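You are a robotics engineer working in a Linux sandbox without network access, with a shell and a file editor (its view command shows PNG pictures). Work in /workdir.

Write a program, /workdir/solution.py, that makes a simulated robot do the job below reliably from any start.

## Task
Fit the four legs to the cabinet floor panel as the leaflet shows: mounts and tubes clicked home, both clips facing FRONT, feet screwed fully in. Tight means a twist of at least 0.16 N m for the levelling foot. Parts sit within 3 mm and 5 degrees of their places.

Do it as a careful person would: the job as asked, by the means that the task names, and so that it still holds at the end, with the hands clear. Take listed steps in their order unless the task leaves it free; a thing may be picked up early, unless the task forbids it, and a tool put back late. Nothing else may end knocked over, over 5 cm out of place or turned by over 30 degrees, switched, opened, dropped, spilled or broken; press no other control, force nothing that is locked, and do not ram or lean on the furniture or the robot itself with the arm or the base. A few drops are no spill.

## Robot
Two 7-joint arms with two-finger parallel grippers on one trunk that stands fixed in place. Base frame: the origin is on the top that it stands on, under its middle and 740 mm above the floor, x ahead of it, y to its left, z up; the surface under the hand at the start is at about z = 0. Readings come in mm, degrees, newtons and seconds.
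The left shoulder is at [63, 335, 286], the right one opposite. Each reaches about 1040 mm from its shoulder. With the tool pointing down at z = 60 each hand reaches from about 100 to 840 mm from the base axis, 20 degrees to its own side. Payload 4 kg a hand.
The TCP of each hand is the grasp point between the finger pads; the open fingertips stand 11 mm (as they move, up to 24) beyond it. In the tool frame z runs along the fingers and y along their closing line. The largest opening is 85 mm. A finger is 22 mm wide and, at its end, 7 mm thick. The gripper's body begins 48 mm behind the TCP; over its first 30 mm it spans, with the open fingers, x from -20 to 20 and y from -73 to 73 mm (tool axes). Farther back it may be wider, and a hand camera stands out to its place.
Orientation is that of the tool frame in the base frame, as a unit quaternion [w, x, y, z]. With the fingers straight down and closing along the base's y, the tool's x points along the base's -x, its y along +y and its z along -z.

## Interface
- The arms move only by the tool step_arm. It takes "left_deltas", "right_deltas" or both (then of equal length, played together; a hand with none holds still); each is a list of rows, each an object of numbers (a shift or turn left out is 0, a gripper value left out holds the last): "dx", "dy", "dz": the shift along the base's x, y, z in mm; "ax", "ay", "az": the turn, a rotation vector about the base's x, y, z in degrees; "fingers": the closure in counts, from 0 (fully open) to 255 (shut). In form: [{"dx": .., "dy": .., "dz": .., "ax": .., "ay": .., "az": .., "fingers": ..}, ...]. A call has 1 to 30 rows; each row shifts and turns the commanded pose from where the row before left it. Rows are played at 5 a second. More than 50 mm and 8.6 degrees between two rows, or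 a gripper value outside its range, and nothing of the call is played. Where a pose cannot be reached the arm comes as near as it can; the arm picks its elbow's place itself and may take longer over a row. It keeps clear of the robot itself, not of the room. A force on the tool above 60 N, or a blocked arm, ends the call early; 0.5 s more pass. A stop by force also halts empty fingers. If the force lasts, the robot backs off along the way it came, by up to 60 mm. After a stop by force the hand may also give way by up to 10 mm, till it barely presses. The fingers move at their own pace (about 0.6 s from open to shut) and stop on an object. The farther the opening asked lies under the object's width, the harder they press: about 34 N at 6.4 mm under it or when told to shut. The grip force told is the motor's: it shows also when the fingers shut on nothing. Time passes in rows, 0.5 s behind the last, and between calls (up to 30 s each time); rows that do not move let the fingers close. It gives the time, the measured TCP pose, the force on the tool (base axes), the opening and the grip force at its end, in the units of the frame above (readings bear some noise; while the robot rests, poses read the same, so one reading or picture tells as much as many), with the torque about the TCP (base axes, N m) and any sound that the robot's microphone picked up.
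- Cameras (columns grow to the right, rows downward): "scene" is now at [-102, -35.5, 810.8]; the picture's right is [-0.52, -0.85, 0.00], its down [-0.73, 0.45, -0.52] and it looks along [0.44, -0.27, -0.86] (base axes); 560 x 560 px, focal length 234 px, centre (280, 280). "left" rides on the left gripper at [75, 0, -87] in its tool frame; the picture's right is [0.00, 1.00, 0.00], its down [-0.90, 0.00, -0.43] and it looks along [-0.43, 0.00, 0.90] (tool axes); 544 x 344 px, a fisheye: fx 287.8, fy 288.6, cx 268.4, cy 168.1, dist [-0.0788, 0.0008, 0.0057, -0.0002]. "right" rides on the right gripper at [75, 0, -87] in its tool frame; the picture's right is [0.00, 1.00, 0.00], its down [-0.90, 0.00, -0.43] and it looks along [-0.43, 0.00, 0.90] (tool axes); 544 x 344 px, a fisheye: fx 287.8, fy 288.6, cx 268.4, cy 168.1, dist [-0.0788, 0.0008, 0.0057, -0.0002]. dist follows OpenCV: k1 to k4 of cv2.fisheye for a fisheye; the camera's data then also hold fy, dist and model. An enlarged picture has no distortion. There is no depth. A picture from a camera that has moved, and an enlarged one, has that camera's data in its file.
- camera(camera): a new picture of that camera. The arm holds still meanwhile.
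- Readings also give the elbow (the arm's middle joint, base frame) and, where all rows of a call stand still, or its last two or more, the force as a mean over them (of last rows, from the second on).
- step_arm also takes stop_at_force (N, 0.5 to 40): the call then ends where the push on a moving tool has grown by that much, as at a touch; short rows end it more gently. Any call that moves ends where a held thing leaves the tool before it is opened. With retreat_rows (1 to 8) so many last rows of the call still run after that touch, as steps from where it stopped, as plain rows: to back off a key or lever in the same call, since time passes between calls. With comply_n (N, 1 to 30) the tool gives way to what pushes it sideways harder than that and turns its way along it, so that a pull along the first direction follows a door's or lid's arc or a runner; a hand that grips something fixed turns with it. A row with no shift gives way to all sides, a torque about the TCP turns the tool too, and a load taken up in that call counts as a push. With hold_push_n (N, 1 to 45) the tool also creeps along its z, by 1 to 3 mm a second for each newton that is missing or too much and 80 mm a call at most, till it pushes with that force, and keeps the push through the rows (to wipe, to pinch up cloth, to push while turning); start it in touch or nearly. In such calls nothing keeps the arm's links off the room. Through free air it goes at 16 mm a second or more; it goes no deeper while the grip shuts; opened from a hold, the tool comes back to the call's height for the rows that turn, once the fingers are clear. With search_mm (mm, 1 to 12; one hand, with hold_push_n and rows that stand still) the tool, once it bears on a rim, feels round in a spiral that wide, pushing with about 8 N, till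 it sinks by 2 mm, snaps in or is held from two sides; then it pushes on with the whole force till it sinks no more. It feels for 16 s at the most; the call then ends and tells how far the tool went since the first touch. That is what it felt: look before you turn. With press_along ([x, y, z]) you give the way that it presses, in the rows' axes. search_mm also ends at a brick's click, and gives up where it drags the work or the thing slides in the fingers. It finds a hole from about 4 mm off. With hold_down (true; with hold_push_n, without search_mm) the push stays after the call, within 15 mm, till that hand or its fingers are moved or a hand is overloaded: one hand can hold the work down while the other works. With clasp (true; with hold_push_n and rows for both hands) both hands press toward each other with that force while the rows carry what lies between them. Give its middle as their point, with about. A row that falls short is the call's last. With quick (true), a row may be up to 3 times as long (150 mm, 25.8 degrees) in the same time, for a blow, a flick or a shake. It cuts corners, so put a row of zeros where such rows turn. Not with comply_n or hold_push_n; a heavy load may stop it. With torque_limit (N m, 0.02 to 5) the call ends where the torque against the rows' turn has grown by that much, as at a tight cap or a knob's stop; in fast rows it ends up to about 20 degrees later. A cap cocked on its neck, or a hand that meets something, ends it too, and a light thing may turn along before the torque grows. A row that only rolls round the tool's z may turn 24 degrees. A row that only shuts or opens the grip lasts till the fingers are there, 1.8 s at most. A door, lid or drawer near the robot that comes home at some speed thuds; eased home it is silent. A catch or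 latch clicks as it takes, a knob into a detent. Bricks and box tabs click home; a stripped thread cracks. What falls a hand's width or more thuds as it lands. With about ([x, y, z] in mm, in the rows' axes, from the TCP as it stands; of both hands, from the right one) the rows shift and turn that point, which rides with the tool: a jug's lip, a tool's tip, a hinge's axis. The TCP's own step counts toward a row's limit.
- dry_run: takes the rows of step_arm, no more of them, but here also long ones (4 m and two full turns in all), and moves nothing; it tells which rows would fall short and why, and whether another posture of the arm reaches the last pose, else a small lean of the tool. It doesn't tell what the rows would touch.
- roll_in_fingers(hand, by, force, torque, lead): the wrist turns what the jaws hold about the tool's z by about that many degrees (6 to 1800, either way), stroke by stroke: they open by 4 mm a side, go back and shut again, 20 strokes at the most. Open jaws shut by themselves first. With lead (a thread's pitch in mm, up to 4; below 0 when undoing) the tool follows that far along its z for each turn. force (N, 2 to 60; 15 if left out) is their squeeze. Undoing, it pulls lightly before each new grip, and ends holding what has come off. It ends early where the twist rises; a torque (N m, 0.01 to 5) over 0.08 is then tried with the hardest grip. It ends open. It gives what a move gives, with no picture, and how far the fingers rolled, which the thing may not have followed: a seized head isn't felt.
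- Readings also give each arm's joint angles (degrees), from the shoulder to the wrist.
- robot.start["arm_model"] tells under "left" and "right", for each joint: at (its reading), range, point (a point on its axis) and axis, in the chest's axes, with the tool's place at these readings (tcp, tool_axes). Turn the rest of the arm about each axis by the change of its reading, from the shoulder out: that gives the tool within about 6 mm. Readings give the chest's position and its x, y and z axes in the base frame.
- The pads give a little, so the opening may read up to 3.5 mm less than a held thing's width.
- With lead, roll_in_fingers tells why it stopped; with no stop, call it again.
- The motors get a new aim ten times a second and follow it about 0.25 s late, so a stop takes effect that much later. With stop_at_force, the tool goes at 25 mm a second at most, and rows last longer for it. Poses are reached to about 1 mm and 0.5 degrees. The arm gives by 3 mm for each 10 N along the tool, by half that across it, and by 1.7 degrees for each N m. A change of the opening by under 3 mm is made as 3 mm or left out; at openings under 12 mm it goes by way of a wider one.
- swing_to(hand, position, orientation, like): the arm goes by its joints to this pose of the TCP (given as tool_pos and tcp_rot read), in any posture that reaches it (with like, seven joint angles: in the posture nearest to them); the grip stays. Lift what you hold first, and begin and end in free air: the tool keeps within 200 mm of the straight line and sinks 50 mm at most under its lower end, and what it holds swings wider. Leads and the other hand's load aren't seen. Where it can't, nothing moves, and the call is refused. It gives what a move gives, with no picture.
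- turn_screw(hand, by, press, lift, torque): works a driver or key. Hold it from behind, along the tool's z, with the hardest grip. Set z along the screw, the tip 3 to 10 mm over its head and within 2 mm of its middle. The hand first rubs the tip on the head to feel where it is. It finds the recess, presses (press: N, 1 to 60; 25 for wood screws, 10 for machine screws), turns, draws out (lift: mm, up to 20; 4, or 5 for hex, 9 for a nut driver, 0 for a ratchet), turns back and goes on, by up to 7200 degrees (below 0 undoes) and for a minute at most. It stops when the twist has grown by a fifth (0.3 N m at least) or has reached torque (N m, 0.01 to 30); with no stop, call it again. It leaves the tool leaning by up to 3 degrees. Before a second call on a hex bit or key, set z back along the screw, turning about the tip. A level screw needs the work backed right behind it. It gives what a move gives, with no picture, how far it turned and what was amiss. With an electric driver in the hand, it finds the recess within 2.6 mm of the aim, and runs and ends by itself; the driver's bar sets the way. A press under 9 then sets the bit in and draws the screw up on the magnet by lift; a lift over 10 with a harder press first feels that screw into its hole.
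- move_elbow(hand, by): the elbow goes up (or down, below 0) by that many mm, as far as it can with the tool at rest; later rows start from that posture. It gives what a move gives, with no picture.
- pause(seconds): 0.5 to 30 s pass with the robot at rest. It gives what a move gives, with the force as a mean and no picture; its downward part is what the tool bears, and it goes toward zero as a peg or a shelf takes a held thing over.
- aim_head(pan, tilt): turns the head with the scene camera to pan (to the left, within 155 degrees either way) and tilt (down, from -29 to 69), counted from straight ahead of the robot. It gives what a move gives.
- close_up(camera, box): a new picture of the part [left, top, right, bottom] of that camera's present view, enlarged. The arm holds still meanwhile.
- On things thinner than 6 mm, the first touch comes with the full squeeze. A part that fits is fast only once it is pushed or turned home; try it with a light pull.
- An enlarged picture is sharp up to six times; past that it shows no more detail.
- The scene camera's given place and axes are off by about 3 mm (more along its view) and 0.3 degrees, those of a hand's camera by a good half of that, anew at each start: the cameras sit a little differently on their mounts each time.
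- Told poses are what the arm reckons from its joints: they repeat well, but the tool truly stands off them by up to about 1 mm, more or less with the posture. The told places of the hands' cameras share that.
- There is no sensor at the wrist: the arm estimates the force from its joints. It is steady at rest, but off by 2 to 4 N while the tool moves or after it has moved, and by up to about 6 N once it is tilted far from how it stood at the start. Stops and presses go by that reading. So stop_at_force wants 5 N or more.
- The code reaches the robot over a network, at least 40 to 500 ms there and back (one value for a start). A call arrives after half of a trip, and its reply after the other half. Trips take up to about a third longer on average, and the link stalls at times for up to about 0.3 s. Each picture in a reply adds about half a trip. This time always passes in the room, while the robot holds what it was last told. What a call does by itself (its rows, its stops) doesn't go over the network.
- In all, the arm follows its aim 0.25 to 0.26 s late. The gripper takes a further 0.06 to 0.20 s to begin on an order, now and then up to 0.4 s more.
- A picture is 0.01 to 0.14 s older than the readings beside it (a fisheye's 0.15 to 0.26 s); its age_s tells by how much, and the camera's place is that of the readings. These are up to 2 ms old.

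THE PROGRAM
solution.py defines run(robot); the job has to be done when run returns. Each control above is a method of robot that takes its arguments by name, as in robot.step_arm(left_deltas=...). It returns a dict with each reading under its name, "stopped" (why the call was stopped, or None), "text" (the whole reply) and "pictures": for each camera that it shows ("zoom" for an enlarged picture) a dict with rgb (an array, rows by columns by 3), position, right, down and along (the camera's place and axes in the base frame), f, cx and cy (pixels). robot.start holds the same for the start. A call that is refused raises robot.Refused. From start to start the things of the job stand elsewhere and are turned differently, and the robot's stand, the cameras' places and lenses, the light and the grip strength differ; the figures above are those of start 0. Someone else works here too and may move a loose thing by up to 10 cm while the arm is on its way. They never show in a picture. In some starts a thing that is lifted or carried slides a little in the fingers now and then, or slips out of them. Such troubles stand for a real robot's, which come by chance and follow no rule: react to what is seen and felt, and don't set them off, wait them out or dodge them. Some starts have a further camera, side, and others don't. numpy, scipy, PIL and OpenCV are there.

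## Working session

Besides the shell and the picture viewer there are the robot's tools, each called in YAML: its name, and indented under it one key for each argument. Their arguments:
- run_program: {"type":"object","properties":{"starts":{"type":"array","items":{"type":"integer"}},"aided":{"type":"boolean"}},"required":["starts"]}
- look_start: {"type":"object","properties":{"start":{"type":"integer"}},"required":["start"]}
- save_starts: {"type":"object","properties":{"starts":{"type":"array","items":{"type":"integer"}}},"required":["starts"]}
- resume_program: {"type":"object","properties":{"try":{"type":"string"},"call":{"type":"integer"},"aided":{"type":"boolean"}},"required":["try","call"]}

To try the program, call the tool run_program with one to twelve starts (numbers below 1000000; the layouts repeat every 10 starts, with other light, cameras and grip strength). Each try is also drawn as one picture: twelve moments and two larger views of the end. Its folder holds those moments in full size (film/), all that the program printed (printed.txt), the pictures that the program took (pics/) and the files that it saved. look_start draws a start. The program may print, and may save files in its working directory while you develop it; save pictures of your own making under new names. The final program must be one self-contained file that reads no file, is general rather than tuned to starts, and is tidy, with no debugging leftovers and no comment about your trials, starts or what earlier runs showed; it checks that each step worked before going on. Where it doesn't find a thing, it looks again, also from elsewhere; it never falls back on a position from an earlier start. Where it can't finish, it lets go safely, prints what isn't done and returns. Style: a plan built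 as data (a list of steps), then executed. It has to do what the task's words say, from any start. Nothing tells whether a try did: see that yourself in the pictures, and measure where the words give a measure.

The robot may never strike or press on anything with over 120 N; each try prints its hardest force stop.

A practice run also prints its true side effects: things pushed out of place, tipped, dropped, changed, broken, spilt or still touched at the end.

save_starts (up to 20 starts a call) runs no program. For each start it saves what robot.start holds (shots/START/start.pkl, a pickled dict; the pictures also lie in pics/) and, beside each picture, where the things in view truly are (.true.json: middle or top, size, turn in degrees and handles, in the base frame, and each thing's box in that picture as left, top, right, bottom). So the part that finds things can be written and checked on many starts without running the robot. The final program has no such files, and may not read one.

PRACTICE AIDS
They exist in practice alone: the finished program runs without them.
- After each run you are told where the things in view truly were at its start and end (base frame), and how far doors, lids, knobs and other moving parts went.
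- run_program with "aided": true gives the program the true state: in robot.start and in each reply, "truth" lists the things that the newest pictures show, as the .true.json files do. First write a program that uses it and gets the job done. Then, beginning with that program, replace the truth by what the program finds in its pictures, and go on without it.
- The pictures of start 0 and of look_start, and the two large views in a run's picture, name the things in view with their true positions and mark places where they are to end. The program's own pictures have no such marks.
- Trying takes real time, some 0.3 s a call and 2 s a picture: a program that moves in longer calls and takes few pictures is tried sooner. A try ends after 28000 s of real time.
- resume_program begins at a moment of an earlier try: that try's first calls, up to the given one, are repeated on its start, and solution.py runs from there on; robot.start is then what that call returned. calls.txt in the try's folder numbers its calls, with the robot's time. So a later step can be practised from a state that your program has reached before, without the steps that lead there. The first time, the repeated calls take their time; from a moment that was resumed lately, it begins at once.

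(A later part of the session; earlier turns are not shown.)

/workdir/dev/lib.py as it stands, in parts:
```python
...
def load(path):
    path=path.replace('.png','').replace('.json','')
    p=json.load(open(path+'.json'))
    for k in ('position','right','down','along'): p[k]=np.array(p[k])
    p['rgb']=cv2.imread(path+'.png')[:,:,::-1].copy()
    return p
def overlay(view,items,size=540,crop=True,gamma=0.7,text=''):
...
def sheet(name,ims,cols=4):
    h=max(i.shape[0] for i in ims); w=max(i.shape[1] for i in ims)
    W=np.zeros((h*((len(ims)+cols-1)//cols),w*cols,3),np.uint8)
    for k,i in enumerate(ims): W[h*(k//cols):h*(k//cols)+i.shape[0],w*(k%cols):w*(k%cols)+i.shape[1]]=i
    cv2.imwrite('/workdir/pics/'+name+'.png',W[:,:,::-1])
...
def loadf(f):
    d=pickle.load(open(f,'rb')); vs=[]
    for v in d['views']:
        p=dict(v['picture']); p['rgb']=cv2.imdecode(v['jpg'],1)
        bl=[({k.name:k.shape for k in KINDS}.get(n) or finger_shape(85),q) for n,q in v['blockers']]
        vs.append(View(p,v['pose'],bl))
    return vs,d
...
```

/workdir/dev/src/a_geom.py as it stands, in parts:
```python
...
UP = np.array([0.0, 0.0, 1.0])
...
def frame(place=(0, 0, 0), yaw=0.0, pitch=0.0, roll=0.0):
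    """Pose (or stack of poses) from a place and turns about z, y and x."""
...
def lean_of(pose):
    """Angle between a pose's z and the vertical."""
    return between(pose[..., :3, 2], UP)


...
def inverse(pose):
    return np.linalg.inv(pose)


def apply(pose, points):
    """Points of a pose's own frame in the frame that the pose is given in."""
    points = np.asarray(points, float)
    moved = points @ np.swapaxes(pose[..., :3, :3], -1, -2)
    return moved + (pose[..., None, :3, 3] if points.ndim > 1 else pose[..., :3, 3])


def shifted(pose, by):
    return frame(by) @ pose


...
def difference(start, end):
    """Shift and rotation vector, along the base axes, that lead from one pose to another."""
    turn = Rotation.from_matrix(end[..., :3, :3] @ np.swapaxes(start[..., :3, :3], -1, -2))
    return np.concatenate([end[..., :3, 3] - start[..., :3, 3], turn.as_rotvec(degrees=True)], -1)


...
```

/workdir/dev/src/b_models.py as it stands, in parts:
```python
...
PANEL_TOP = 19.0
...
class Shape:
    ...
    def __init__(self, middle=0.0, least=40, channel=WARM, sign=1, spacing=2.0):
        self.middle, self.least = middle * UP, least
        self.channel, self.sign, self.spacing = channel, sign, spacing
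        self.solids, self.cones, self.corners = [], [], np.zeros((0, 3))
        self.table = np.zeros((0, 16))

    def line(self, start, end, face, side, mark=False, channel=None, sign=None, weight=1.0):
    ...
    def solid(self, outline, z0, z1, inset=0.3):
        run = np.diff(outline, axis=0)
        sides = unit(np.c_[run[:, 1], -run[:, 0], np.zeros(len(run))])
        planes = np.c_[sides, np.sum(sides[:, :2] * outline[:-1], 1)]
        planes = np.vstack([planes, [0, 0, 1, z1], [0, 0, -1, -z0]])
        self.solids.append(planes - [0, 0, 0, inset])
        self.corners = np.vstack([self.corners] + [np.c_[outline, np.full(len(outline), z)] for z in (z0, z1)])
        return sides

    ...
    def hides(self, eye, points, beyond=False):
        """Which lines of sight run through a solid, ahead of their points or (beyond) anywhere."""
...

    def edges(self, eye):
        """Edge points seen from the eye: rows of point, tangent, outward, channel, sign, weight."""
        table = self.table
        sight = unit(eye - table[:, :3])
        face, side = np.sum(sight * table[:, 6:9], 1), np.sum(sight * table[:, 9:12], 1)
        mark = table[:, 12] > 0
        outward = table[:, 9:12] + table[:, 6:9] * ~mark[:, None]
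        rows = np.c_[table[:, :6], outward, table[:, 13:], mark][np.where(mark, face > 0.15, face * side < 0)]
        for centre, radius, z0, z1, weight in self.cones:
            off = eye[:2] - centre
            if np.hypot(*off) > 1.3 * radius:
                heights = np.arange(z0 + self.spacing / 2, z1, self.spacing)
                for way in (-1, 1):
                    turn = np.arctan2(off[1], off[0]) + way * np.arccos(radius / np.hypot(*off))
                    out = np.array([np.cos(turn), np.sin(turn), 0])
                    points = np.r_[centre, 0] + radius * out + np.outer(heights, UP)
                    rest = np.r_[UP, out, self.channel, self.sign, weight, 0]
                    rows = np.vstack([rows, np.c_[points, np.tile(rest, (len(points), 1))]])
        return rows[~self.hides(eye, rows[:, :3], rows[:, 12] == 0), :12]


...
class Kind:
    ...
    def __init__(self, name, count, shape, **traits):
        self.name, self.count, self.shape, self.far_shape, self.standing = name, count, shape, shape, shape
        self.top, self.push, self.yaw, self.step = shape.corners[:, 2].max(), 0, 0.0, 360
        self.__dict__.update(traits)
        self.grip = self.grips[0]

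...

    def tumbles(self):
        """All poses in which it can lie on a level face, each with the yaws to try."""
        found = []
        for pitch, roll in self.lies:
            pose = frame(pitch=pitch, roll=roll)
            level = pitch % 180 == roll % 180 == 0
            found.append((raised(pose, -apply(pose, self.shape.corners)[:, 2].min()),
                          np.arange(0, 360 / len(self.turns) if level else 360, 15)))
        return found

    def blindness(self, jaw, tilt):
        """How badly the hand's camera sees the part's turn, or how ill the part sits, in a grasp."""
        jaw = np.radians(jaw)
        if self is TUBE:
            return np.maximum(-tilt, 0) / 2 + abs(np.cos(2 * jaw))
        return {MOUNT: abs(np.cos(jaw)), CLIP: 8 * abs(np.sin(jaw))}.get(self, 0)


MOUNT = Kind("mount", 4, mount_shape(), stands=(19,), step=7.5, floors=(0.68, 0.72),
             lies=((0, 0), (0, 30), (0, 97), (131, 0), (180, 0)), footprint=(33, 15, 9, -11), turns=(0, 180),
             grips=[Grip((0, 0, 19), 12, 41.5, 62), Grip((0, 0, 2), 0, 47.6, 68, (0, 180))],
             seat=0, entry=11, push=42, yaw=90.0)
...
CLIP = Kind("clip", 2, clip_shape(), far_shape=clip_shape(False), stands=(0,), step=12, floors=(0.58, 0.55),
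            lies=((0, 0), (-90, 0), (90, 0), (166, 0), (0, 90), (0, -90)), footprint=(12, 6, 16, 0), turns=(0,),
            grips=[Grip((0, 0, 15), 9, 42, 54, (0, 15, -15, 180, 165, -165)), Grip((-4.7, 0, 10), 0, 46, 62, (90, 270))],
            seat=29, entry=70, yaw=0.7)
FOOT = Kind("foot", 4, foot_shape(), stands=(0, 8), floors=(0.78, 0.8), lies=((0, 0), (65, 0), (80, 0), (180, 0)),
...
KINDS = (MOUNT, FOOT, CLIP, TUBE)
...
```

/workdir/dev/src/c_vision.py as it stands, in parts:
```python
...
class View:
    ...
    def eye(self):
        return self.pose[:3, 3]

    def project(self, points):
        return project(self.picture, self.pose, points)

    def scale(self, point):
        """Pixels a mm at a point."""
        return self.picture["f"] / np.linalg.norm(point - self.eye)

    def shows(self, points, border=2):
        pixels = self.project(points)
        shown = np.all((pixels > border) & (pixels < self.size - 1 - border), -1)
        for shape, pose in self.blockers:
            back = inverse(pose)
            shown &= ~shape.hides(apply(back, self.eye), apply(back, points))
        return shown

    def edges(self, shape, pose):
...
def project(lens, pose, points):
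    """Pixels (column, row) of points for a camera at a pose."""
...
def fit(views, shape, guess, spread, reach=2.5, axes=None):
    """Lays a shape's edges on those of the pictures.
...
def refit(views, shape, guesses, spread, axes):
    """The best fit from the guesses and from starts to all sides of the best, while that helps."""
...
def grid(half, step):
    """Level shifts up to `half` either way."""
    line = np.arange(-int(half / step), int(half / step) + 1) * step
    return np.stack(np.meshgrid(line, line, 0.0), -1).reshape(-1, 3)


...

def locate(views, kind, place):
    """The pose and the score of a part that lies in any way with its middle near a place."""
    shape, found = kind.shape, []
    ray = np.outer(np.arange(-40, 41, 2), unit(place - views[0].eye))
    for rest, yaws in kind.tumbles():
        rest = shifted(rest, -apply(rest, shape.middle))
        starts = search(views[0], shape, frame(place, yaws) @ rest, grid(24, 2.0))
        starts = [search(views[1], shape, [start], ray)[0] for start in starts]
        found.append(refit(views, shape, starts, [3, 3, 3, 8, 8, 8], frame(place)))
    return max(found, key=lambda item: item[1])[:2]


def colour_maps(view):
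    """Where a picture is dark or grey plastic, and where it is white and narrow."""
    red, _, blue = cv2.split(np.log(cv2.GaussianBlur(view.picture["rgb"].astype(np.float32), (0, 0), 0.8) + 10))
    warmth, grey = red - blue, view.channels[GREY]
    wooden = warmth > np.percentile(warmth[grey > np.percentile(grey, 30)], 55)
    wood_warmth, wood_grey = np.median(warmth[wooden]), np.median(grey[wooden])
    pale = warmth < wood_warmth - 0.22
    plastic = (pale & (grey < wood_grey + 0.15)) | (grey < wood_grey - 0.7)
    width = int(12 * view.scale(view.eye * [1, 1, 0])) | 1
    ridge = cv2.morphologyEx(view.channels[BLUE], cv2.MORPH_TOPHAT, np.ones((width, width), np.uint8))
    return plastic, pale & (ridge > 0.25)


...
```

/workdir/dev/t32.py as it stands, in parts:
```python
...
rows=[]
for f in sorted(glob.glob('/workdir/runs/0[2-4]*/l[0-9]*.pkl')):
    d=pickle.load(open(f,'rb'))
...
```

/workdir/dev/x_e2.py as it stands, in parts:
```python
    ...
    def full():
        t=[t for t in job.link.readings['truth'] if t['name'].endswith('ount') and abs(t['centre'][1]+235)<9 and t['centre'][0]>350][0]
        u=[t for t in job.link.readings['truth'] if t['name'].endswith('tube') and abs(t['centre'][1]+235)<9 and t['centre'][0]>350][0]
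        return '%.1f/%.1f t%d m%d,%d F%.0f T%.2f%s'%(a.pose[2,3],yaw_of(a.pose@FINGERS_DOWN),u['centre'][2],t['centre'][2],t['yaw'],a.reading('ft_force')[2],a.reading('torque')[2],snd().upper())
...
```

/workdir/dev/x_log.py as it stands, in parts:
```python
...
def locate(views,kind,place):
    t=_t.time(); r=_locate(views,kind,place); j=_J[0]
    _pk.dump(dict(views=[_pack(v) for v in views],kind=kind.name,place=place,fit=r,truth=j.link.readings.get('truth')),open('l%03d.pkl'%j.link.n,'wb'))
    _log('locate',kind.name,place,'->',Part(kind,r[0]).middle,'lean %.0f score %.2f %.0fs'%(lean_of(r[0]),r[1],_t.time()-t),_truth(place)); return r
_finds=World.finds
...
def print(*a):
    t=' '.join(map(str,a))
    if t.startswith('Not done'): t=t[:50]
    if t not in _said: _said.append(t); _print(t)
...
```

```bash
cd /workdir/dev; cp -r src src_041; python3 - <<'P'
p='src/b_models.py'; s=open(p).read()
s=s.replace("""        self.solids, self.cones, self.corners = [], [], np.zeros((0, 3))
        self.table = np.zeros((0, 16))
""","""        self.solids, self.hulls, self.cones, self.table = [], [], [], np.zeros((0, 16))

    @property
    def corners(self):
        return np.vstack(self.hulls)
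""")
s=s.replace("""        self.corners = np.vstack([self.corners] + [np.c_[outline, np.full(len(outline), z)] for z in (z0, z1)])
""","""        self.hulls.append(np.vstack([np.c_[outline, np.full(len(outline), z)] for z in (z0, z1)]))
""")
s=s.replace("""    def edges(self, eye):
        \"\"\"Edge points""","""    def gap(self, points):
        \"\"\"How far each point lies outside the solids, at least.\"\"\"
        return np.min([np.max(points @ planes[:, :3].T - planes[:, 3], -1) for planes in self.solids], 0)

    def edges(self, eye):
        \"\"\"Edge points""")
open(p,'w').write(s)
p='src/c_vision.py'; s=open(p).read()
s=s.replace("""    def shows(self, points, border=2):
        pixels = self.project(points)
        shown = np.all((pixels > border) & (pixels < self.size - 1 - border), -1)
        for shape, pose in self.blockers:
            back = inverse(pose)
            shown &= ~shape.hides(apply(back, self.eye), apply(back, points))
        return shown
""","""    def shows(self, points, border=2, beyond=False):
        \"\"\"Which points lie in the picture with no blocker ahead of them, nor (beyond) behind them.\"\"\"
        pixels = self.project(points)
        shown = np.all((pixels > border) & (pixels < self.size - 1 - border), -1)
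        for shape, pose in self.blockers:
            back = inverse(pose)
            shown[shown] = ~shape.hides(apply(back, self.eye), apply(back, points[shown]), beyond)
        return shown
""")
a=s.index("def locate("); b=s.index("def colour_maps(")
s=s[:a]+'''class Ground:
    """A view laid on a level plane: 1 where it shows plastic, -1 where wood, 0 where it cannot tell."""

    STEP, HEIGHT = 2.5, 25.0

    def __init__(self, view, kind, centre, half):
        line = np.arange(-half, half + 1, self.STEP)
        self.eye, self.points = view.eye, np.dstack(np.meshgrid(centre[0] + line, centre[1] + line))
        self.points = np.dstack([self.points, np.full(self.points.shape[:2], self.HEIGHT)])
        shown = view.shows(self.points.reshape(-1, 3), beyond=True).reshape(len(line), -1)
        shown = cv2.erode(shown.astype(np.uint8), np.ones((3, 3), np.uint8)) > 0
        blur = max(0.5, 0.3 * self.STEP * view.scale(view.eye * [1, 1, 0]))
        red, _, blue = cv2.split(cv2.GaussianBlur(view.picture["rgb"].astype(np.float32), (0, 0), blur) + 2)
        warmth = cv2.remap(np.log(red / blue), view.project(self.points).astype(np.float32), None, cv2.INTER_LINEAR)
        wood = np.percentile(warmth[shown], 70) if shown.any() else 0.0
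        nearby = cv2.medianBlur(np.clip(128 + 200 * (warmth - wood) * shown, 0, 255).astype(np.uint8), 51)
        paleness = wood + np.maximum((nearby - 128.0) / 200, -0.12) - warmth
        self.signs = (np.clip(2.5 * (paleness / kind.paleness - 1), -1, 1) * shown).astype(np.float32)

    def cast(self, points):
        """The cells (column, row) in which points are seen."""
        seen = self.eye + (points - self.eye) * (self.HEIGHT - self.eye[2]) / (points[..., 2:] - self.eye[2])
        return (seen - self.points[0, 0])[..., :2] / self.STEP

    def overlaps(self, shape, pose, shifts):
        """For each shift of a pose, the sum of the signs under the shape's silhouette; and its size."""
        middle = apply(pose, shape.middle)
        stencil, anchor = np.zeros((65, 65), np.uint8), self.cast(middle)
        for hull in shape.hulls:
            cells = np.round(4 * (self.cast(apply(pose, hull)) - anchor + 32)).astype(np.int32)
            cv2.fillConvexPoly(stencil, cv2.convexHull(cells), 1, shift=2)
        sums = cv2.filter2D(self.signs, -1, stencil.astype(np.float32), borderType=cv2.BORDER_CONSTANT)
        at = self.cast(middle + shifts).astype(np.float32)
        return cv2.remap(sums, at[None], None, cv2.INTER_LINEAR)[0], stencil.sum()

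    def blobs(self):
        """The middles of the patches of plastic that are about as large as a part."""
        patches = cv2.morphologyEx((self.signs > 0).astype(np.uint8), cv2.MORPH_CLOSE, np.ones((3, 3), np.uint8))
        count, labels, sizes, _ = cv2.connectedComponentsWithStats(patches)
        return [self.points[labels == label].mean(0) for label in range(1, count)
                if 250 < sizes[label, 4] * self.STEP ** 2 < 9000 and 6 <= min(sizes[label, 2:4])
                and max(sizes[label, 2:4]) * self.STEP < 160]


def locate(views, kind, place):
    """The pose and the score of a part that lies in any way with its middle near a place."""
    shape, grounds, found, starts = kind.shape, [Ground(view, kind, place, 130) for view in views], [], []
    shifts = np.vstack([grid(40, 2.5) + height * UP for height in (-19, -12, -6, 0, 6, 11, 18)])
    for favour, turns in ((1.0, kind.tumbles()), (0.95, kind.turnings())):
        for pose in frame(place * [1, 1, 0] + PANEL_TOP * UP) @ turns:
            sums = sum(ground.overlaps(shape, pose, shifts)[0] for ground in grounds)
            found.append((favour * sums.max(), shifted(pose, shifts[sums.argmax()])))
    for _, pose in sorted(found, key=lambda item: -item[0]):
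        if len(starts) < 7 and all(kind.unlike(pose, other) > 35 for other in starts):
            starts.append(pose)
    best = None, 0.0
    for start in starts:
        pose, score, _ = refit(views, shape, [start], [3, 3, 3, 8, 8, 8], frame(apply(start, shape.middle)))
        sums, sizes = np.sum([np.hstack(ground.overlaps(shape, pose, np.zeros((1, 3)))) for ground in grounds], 0)
        score *= np.clip(sums / sizes / 0.3, 0, 1) * (apply(pose, shape.corners)[:, 2].min() > -4)
        best = max(best, (pose, score), key=lambda item: item[1])
    return best


'''+s[b:]
open(p,'w').write(s)
p='src/b_models.py'; s=open(p).read()
a=s.index("    def tumbles(self):"); b=s.index("    def blindness(")
s=s[:a]+'''    def laid(self, turns):
        """The turns as poses that touch the level z = 0, with the part's middle over the origin."""
        places = -apply(turns, self.shape.middle)
        places[:, 2] = -apply(turns, self.shape.corners)[..., 2].min(1)
        return frame(places) @ turns

    def tumbles(self, step=15):
        """The poses in which it can lie on a level face."""
        return self.laid(np.array([frame(yaw=yaw, pitch=pitch, roll=roll) for pitch, roll in self.lies
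                                   for yaw in np.arange(0, 360, step)]))

    def turnings(self):
        """Poses in all ways, some 20 degrees apart, as it may lean on something."""
        tips = np.degrees(np.arccos(np.linspace(-0.99, 0.99, 100)))
        spins = frame(yaw=np.arange(0, 360 / len(self.turns), 22.5))
        return self.laid((frame(yaw=137.5 * np.arange(100), pitch=tips)[:, None] @ spins).reshape(-1, 4, 4))

    def unlike(self, pose, other):
        """The least turn that makes the part at one pose look as at another."""
        return np.linalg.norm(difference(pose @ frame(yaw=np.array(self.turns)), other)[:, 3:], axis=1).min()

'''+s[b:]
s=s.replace("self.top, self.push, self.yaw, self.step = shape.corners[:, 2].max(), 0, 0.0, 360","self.top, self.push, self.yaw, self.step, self.paleness = shape.corners[:, 2].max(), 0, 0.0, 360, 0.21")
s=s.replace("entry=70, yaw=0.7)","entry=70, yaw=0.7, paleness=0.12)")
open(p,'w').write(s)
P
cat > t33.py <<'P'
from lib import *
import multiprocessing as mp
cv2.setNumThreads(1)
def cases(pat='0[2-9]*'):
    rows=[]; seen=set()
    for f in sorted(glob.glob('/workdir/runs/'+pat+'/l[0-9]*.pkl')):
        d=pickle.load(open(f,'rb'))
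        if 'blockers' not in d['views'][0] or not d.get('truth'): continue
        T=sorted([t for t in d['truth'] if t['name'].endswith(d['kind']) and np.hypot(*(np.array(t['centre'][:2])-d['place'][:2]))<48],key=lambda t:np.hypot(*(np.array(t['centre'][:2])-d['place'][:2])))
        key=(f.split('/')[-2],d['kind'],tuple((d['place'][:2]/12).round()))
        if key in seen: continue
        seen.add(key); rows.append((f,d['kind'],T[0] if T else None))
    return rows
def one(c):
    f,k,t=c; vs,d=loadf(f); kind={x.name:x for x in KINDS}[k]; t0=time.time()
    pose,score=locate(vs,kind,d['place']); name=f.split('/')[-2].replace('_start','/')+'/'+f[-7:-4]
    err=None
    if t and pose is not None:
        c=kind.shape.corners; err=np.linalg.norm(apply(pose,(c.max(0)+c.min(0))/2)-t['centre'])
    txt='%s %s s %.2f (was %.2f) %.0fs'%(name,k,score,d['fit'][1],time.time()-t0)+(' lean %.0f'%lean_of(pose) if pose is not None else '')+(' TRUE tilt %d err %.1f'%(t['tilt'],99 if err is None else err) if t else '')
    ims=[overlay(v,[(kind.shape,pose)] if pose is not None else [],190,text=name) for v in vs]
    return txt,ims,t is not None,score,err
if __name__=='__main__':
    C=cases(*sys.argv[1:2]); out=mp.Pool(2).map(one,C,1); bad=[]
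    for txt,ims,true,score,err in out:
        flag=(true and (score<0.65 or err is None or err>3)) or (not true and score>0.3)
        if flag: print(txt); bad+=ims
    print(len(out),sum(o[2] for o in out),'mean true score',np.mean([o[3] for o in out if o[2]]),[o[0].split()[6] for o in out[::8]])
    if bad: sheet('m1',bad[:48],8)
P
export OMP_NUM_THREADS=1 OPENBLAS_NUM_THREADS=1; time python3 t33.py
```

```text
031/20/264 clip s 0.56 (was 0.89) 13s lean 16 TRUE tilt 0 err 3.4
031/20/302 clip s 0.44 (was 0.45) 14s lean 104
031/21/564 foot s 0.17 (was 0.86) 6s lean 87 TRUE tilt 62 err 72.1
038/8/112 foot s 0.49 (was 0.93) 7s lean 178 TRUE tilt 0 err 32.4
039/20/239 clip s 0.28 (was 0.87) 11s lean 154 TRUE tilt 0 err 61.7
041/10/192 tube s 0.62 (was 0.62) 10s lean 0 TRUE tilt 0 err 1.0
041/11/081 mount s 0.91 (was 0.91) 13s lean 178 TRUE tilt 0 err 13.0
041/11/472 clip s 0.35 (was 0.30) 12s lean 58
041/12/185 tube s 0.68 (was 0.28) 13s lean 90
041/12/379 clip s 0.43 (was 0.48) 12s lean 105 TRUE tilt 0 err 66.6
041/12/416 clip s 0.41 (was 0.37) 12s lean 102
041/13/115 mount s 0.31 (was 0.35) 10s lean 98 TRUE tilt 98 err 1.0
041/13/154 mount s 0.36 (was 0.85) 9s lean 98 TRUE tilt 98 err 0.9
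041/13/383 tube s 0.63 (was 0.61) 9s lean 91 TRUE tilt 90 err 4.6
041/14/193 tube s 0.62 (was 0.35) 9s lean 90 TRUE tilt 90 err 0.4
041/16/374 foot s 0.59 (was 0.88) 5s lean 62 TRUE tilt 62 err 1.6
041/17/270 tube s 0.58 (was 0.40) 9s lean 92 TRUE tilt 87 err 3.5
041/18/424 foot s 0.52 (was 0.93) 7s lean 179 TRUE tilt 0 err 33.4
95 60 mean true score 0.7354303703837505 ['13s', '9s', '11s', '12s', '13s', '9s', '10s', '10s', '13s', '10s', '12s', '9s']
real	8m20.119s
user	16m21.019s
sys	0m1.228s
```

View /workdir/pics/m1.png

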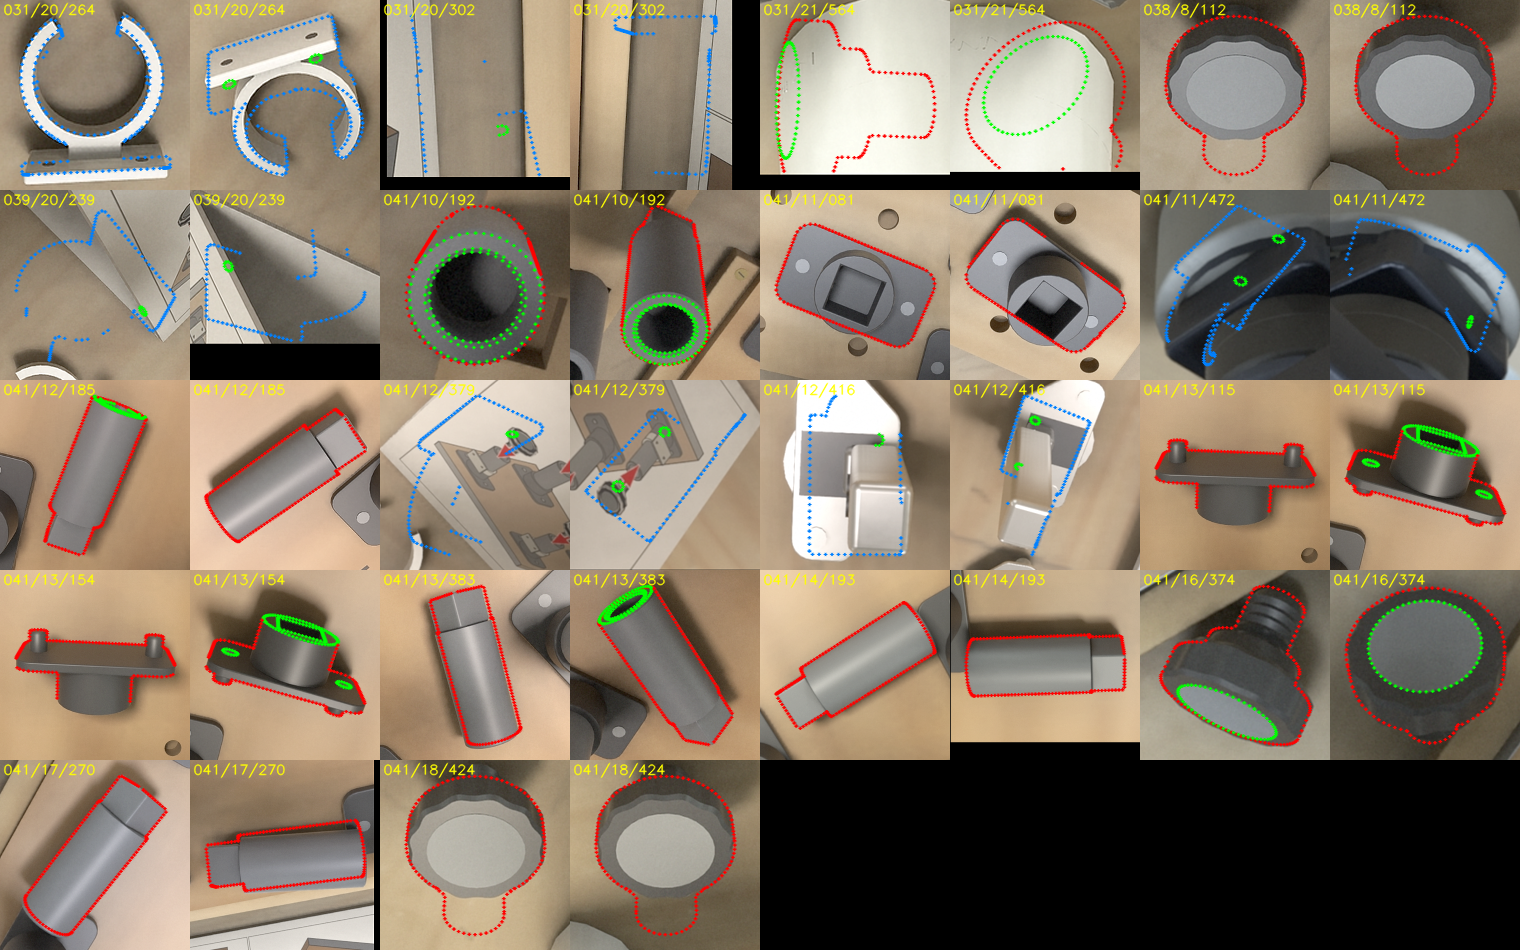

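```bash
cd /workdir/dev; python3 - <<'P'
p='src/c_vision.py'; s=open(p).read()
a=s.index("    def overlaps("); b=s.index("    def blobs(")
s=s[:a]+'''    def overlaps(self, shape, pose, shifts):
        """For each shift of a pose: how much plastic its silhouette covers, less wood in it and plastic round it."""
        middle = apply(pose, shape.middle)
        stencil, anchor = np.zeros((57, 57), np.uint8), self.cast(middle)
        for hull in shape.hulls:
            cells = np.round(4 * (self.cast(apply(pose, hull)) - anchor + 28)).astype(np.int32)
            cv2.fillConvexPoly(stencil, cv2.convexHull(cells), 1, shift=2)
        border = cv2.dilate(stencil, np.ones((5, 5), np.uint8)) - stencil
        sums = sum(cv2.filter2D(signs, -1, kernel.astype(np.float32), borderType=cv2.BORDER_CONSTANT)
                   for signs, kernel in ((self.signs, stencil), (-np.maximum(self.signs, 0), border)))
        return cv2.remap(sums, self.cast(middle + shifts)[None].astype(np.float32), None, cv2.INTER_LINEAR)[0]

'''+s[b:]
s=s.replace("np.clip(2.5 * (paleness / kind.paleness - 1), -1, 1) * shown","np.clip(2.5 * (paleness / kind.paleness - 1), -0.4, 1) * shown")
a=s.index("def locate("); b=s.index("def colour_maps(")
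s=s[:a]+'''def locate(views, kind, place):
    """The pose and the score of a part that lies in any way with its middle near a place."""
    shape, grounds, starts, found = kind.shape, [Ground(view, kind, place, 110) for view in views], [], []
    shifts = np.vstack([grid(40, 2.5) + height * UP for height in (0, 6, 12, 19, 25, 30, 37)])

    def best_shift(pose, shifts):
        sums = np.mean([ground.overlaps(shape, pose, shifts) for ground in grounds], 0)
        return sums.max(), shifted(pose, shifts[sums.argmax()])

    for poses, count in [(poses, 1) for poses in kind.tumbles()] + [(kind.turnings(), 3)]:
        ranked = sorted((best_shift(pose, shifts) for pose in frame(place * [1, 1, 0]) @ poses), key=lambda way: -way[0])
        for _ in range(count):
            starts.append(next(pose for _, pose in ranked if count == 1 or all(kind.unlike(pose, other) > 30 for other in starts)))
    for start in starts:
        pose, score, count = refit(views, shape, [start], [3, 3, 3, 8, 8, 8], frame(apply(start, shape.middle)))
        cover = best_shift(pose, np.zeros((1, 3)))[0]
        if cover > 20 and apply(pose, shape.corners)[:, 2].min() > -4:
            found.append(((score - 0.3) * np.sqrt(count * cover), pose, score))
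    return max(found, key=lambda item: item[0], default=(0, None, 0.0))[1:]


'''+s[b:]
open(p,'w').write(s)
p='src/b_models.py'; s=open(p).read()
s=s.replace('''        """The poses in which it can lie on a level face."""
        return self.laid(np.array([frame(yaw=yaw, pitch=pitch, roll=roll) for pitch, roll in self.lies
                                   for yaw in np.arange(0, 360, step)]))
''','''        """For each way in which it can lie on a level face, its poses at all yaws."""
        return [self.laid(frame(yaw=np.arange(0, 360, step), pitch=pitch, roll=roll)) for pitch, roll in self.lies]
''')
s=s.replace("def tumbles(self, step=15)","def tumbles(self, step=10)")
open(p,'w').write(s)
P
export OMP_NUM_THREADS=1 OPENBLAS_NUM_THREADS=1; time timeout 570 python3 t33.py
```

```text
real	9m30.011s
user	0m0.522s
sys	0m0.095s
```

```bash
cd /workdir/dev; pkill -f t33.py; export OMP_NUM_THREADS=1 OPENBLAS_NUM_THREADS=1; cat > t34.py <<'P'
from lib import *
import cProfile,pstats
cv2.setNumThreads(1)
for f,k in (('031_start20/l264',CLIP),('041_start13/l154',MOUNT)):
    vs,d=loadf('/workdir/runs/'+f+'.pkl')
    pr=cProfile.Profile(); pr.enable(); r=locate(vs,k,d['place']); pr.disable(); print(r[1])
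    pstats.Stats(pr).sort_stats('cumtime').print_stats(12)
P
python3 t34.py | grep -v "^$" | cut -c1-130 | grep -v "Ordered\|List red\|ncalls"
```

```text
0.8938143423666688
         5248170 function calls (5242857 primitive calls) in 21.108 seconds
        1    0.001    0.001   21.108   21.108 /workdir/dev/src/c_vision.py:234(locate)
        9    0.002    0.000   11.428    1.270 /workdir/dev/src/c_vision.py:131(refit)
      278    0.127    0.000   11.410    0.041 /workdir/dev/src/c_vision.py:103(fit)
 3666/169    0.003    0.000   11.053    0.065 {built-in method builtins.max}
      280    0.002    0.000   10.682    0.038 /workdir/dev/src/c_vision.py:137(<genexpr>)
     1825    0.014    0.000    9.506    0.005 /workdir/dev/src/c_vision.py:239(best_shift)
29751/27935    0.022    0.000    9.481    0.000 {built-in method builtins.sorted}
     1823    0.003    0.000    9.463    0.005 /workdir/dev/src/c_vision.py:244(<genexpr>)
     3650    0.462    0.000    9.275    0.003 /workdir/dev/src/c_vision.py:213(overlaps)
     1668    0.051    0.000    7.518    0.005 /workdir/dev/src/c_vision.py:37(edges)
     8968    7.032    0.001    7.032    0.001 {filter2D}
     3650    0.029    0.000    7.030    0.002 {built-in method builtins.sum}
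0.8484548326732336
         5968412 function calls (5963779 primitive calls) in 18.517 seconds
        1    0.001    0.001   18.517   18.517 /workdir/dev/src/c_vision.py:234(locate)
        8    0.002    0.000   13.430    1.679 /workdir/dev/src/c_vision.py:131(refit)
      289    0.137    0.000   13.412    0.046 /workdir/dev/src/c_vision.py:103(fit)
 3810/157    0.003    0.000   13.048    0.083 {built-in method builtins.max}
      294    0.002    0.000   12.664    0.043 /workdir/dev/src/c_vision.py:137(<genexpr>)
     1734    0.057    0.000    8.988    0.005 /workdir/dev/src/c_vision.py:37(edges)
     1736    0.201    0.000    6.798    0.004 /workdir/dev/src/c_vision.py:28(shows)
    26038    3.432    0.000    6.436    0.000 /workdir/dev/src/b_models.py:66(hides)
      988    0.012    0.000    4.935    0.005 /workdir/dev/src/c_vision.py:239(best_shift)
29986/29006    0.022    0.000    4.922    0.000 {built-in method builtins.sorted}
      986    0.002    0.000    4.903    0.005 /workdir/dev/src/c_vision.py:244(<genexpr>)
     1976    0.193    0.000    4.751    0.002 /workdir/dev/src/c_vision.py:213(overlaps)
```

```bash
cd /workdir/dev; python3 - <<'P'
p='src/c_vision.py'; s=open(p).read()
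a=s.index("def locate("); b=s.index("def colour_maps(")
s=s[:a]+'''def locate(views, kind, place):
    """The pose and the score of a part that lies in any way with its middle near a place."""
    shape, spread = kind.shape, [3, 3, 3, 8, 8, 8]
    grounds = [Ground(view, kind, place, 110) for view in views]
    shifts = np.vstack([grid(40, 2.5) + height * UP for height in (0, 6, 12, 19, 25, 30, 37)])

    def cover(pose, shifts=np.zeros((1, 3))):
        sums = np.mean([ground.overlaps(shape, pose, shifts) for ground in grounds], 0)
        return sums.max(), shifted(pose, shifts[sums.argmax()])

    def ranked(poses):
        found = [cover(pose, shifts) for pose in frame(place * [1, 1, 0]) @ poses]
        return [pose for _, pose in sorted(found, key=lambda item: -item[0])]

    def evidence(result):
        pose, score, count = result
        sunk = apply(pose, shape.corners)[:, 2].min() < -4
        return 0.0 if sunk else (score - 0.2) * np.sqrt(count * max(cover(pose)[0] - 20, 0))

    starts, leaning = [ranked(poses)[0] for poses in kind.tumbles()], ranked(kind.turnings())
    for _ in range(4):
        starts.append(next(pose for pose in leaning if all(kind.unlike(pose, other) > 25 for other in starts)))
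    fits = [fit(views, shape, start, spread, 5.0, frame(apply(start, shape.middle))) for start in starts]
    fits = [refit(views, shape, [pose], spread, frame(apply(pose, shape.middle)))
            for pose, _, _ in sorted(fits, key=evidence)[-3:]]
    best = max(fits, key=evidence)
    return best[0], best[1] * (evidence(best) > 0)


'''+s[b:]
open(p,'w').write(s)
P
export OMP_NUM_THREADS=1 OPENBLAS_NUM_THREADS=1; time timeout 570 python3 t33.py
```

```text
031/20/302 clip s 0.38 (was 0.45) 13s lean 103
041/10/192 tube s 0.62 (was 0.62) 8s lean 0 TRUE tilt 0 err 1.0
041/12/185 tube s 0.67 (was 0.28) 6s lean 90
041/12/416 clip s 0.40 (was 0.37) 12s lean 104
041/13/324 tube s 0.62 (was 0.40) 5s lean 94 TRUE tilt 90 err 1.9
041/13/383 tube s 0.63 (was 0.61) 5s lean 91 TRUE tilt 90 err 4.7
041/14/193 tube s 0.60 (was 0.35) 5s lean 90 TRUE tilt 90 err 0.4
041/17/270 tube s 0.54 (was 0.40) 4s lean 85 TRUE tilt 87 err 0.6
95 60 mean true score 0.7982312446546718 ['13s', '4s', '5s', '6s', '6s', '5s', '8s', '5s', '7s', '7s', '6s', '3s']
real	5m21.986s
user	10m26.751s
sys	0m1.151s
```

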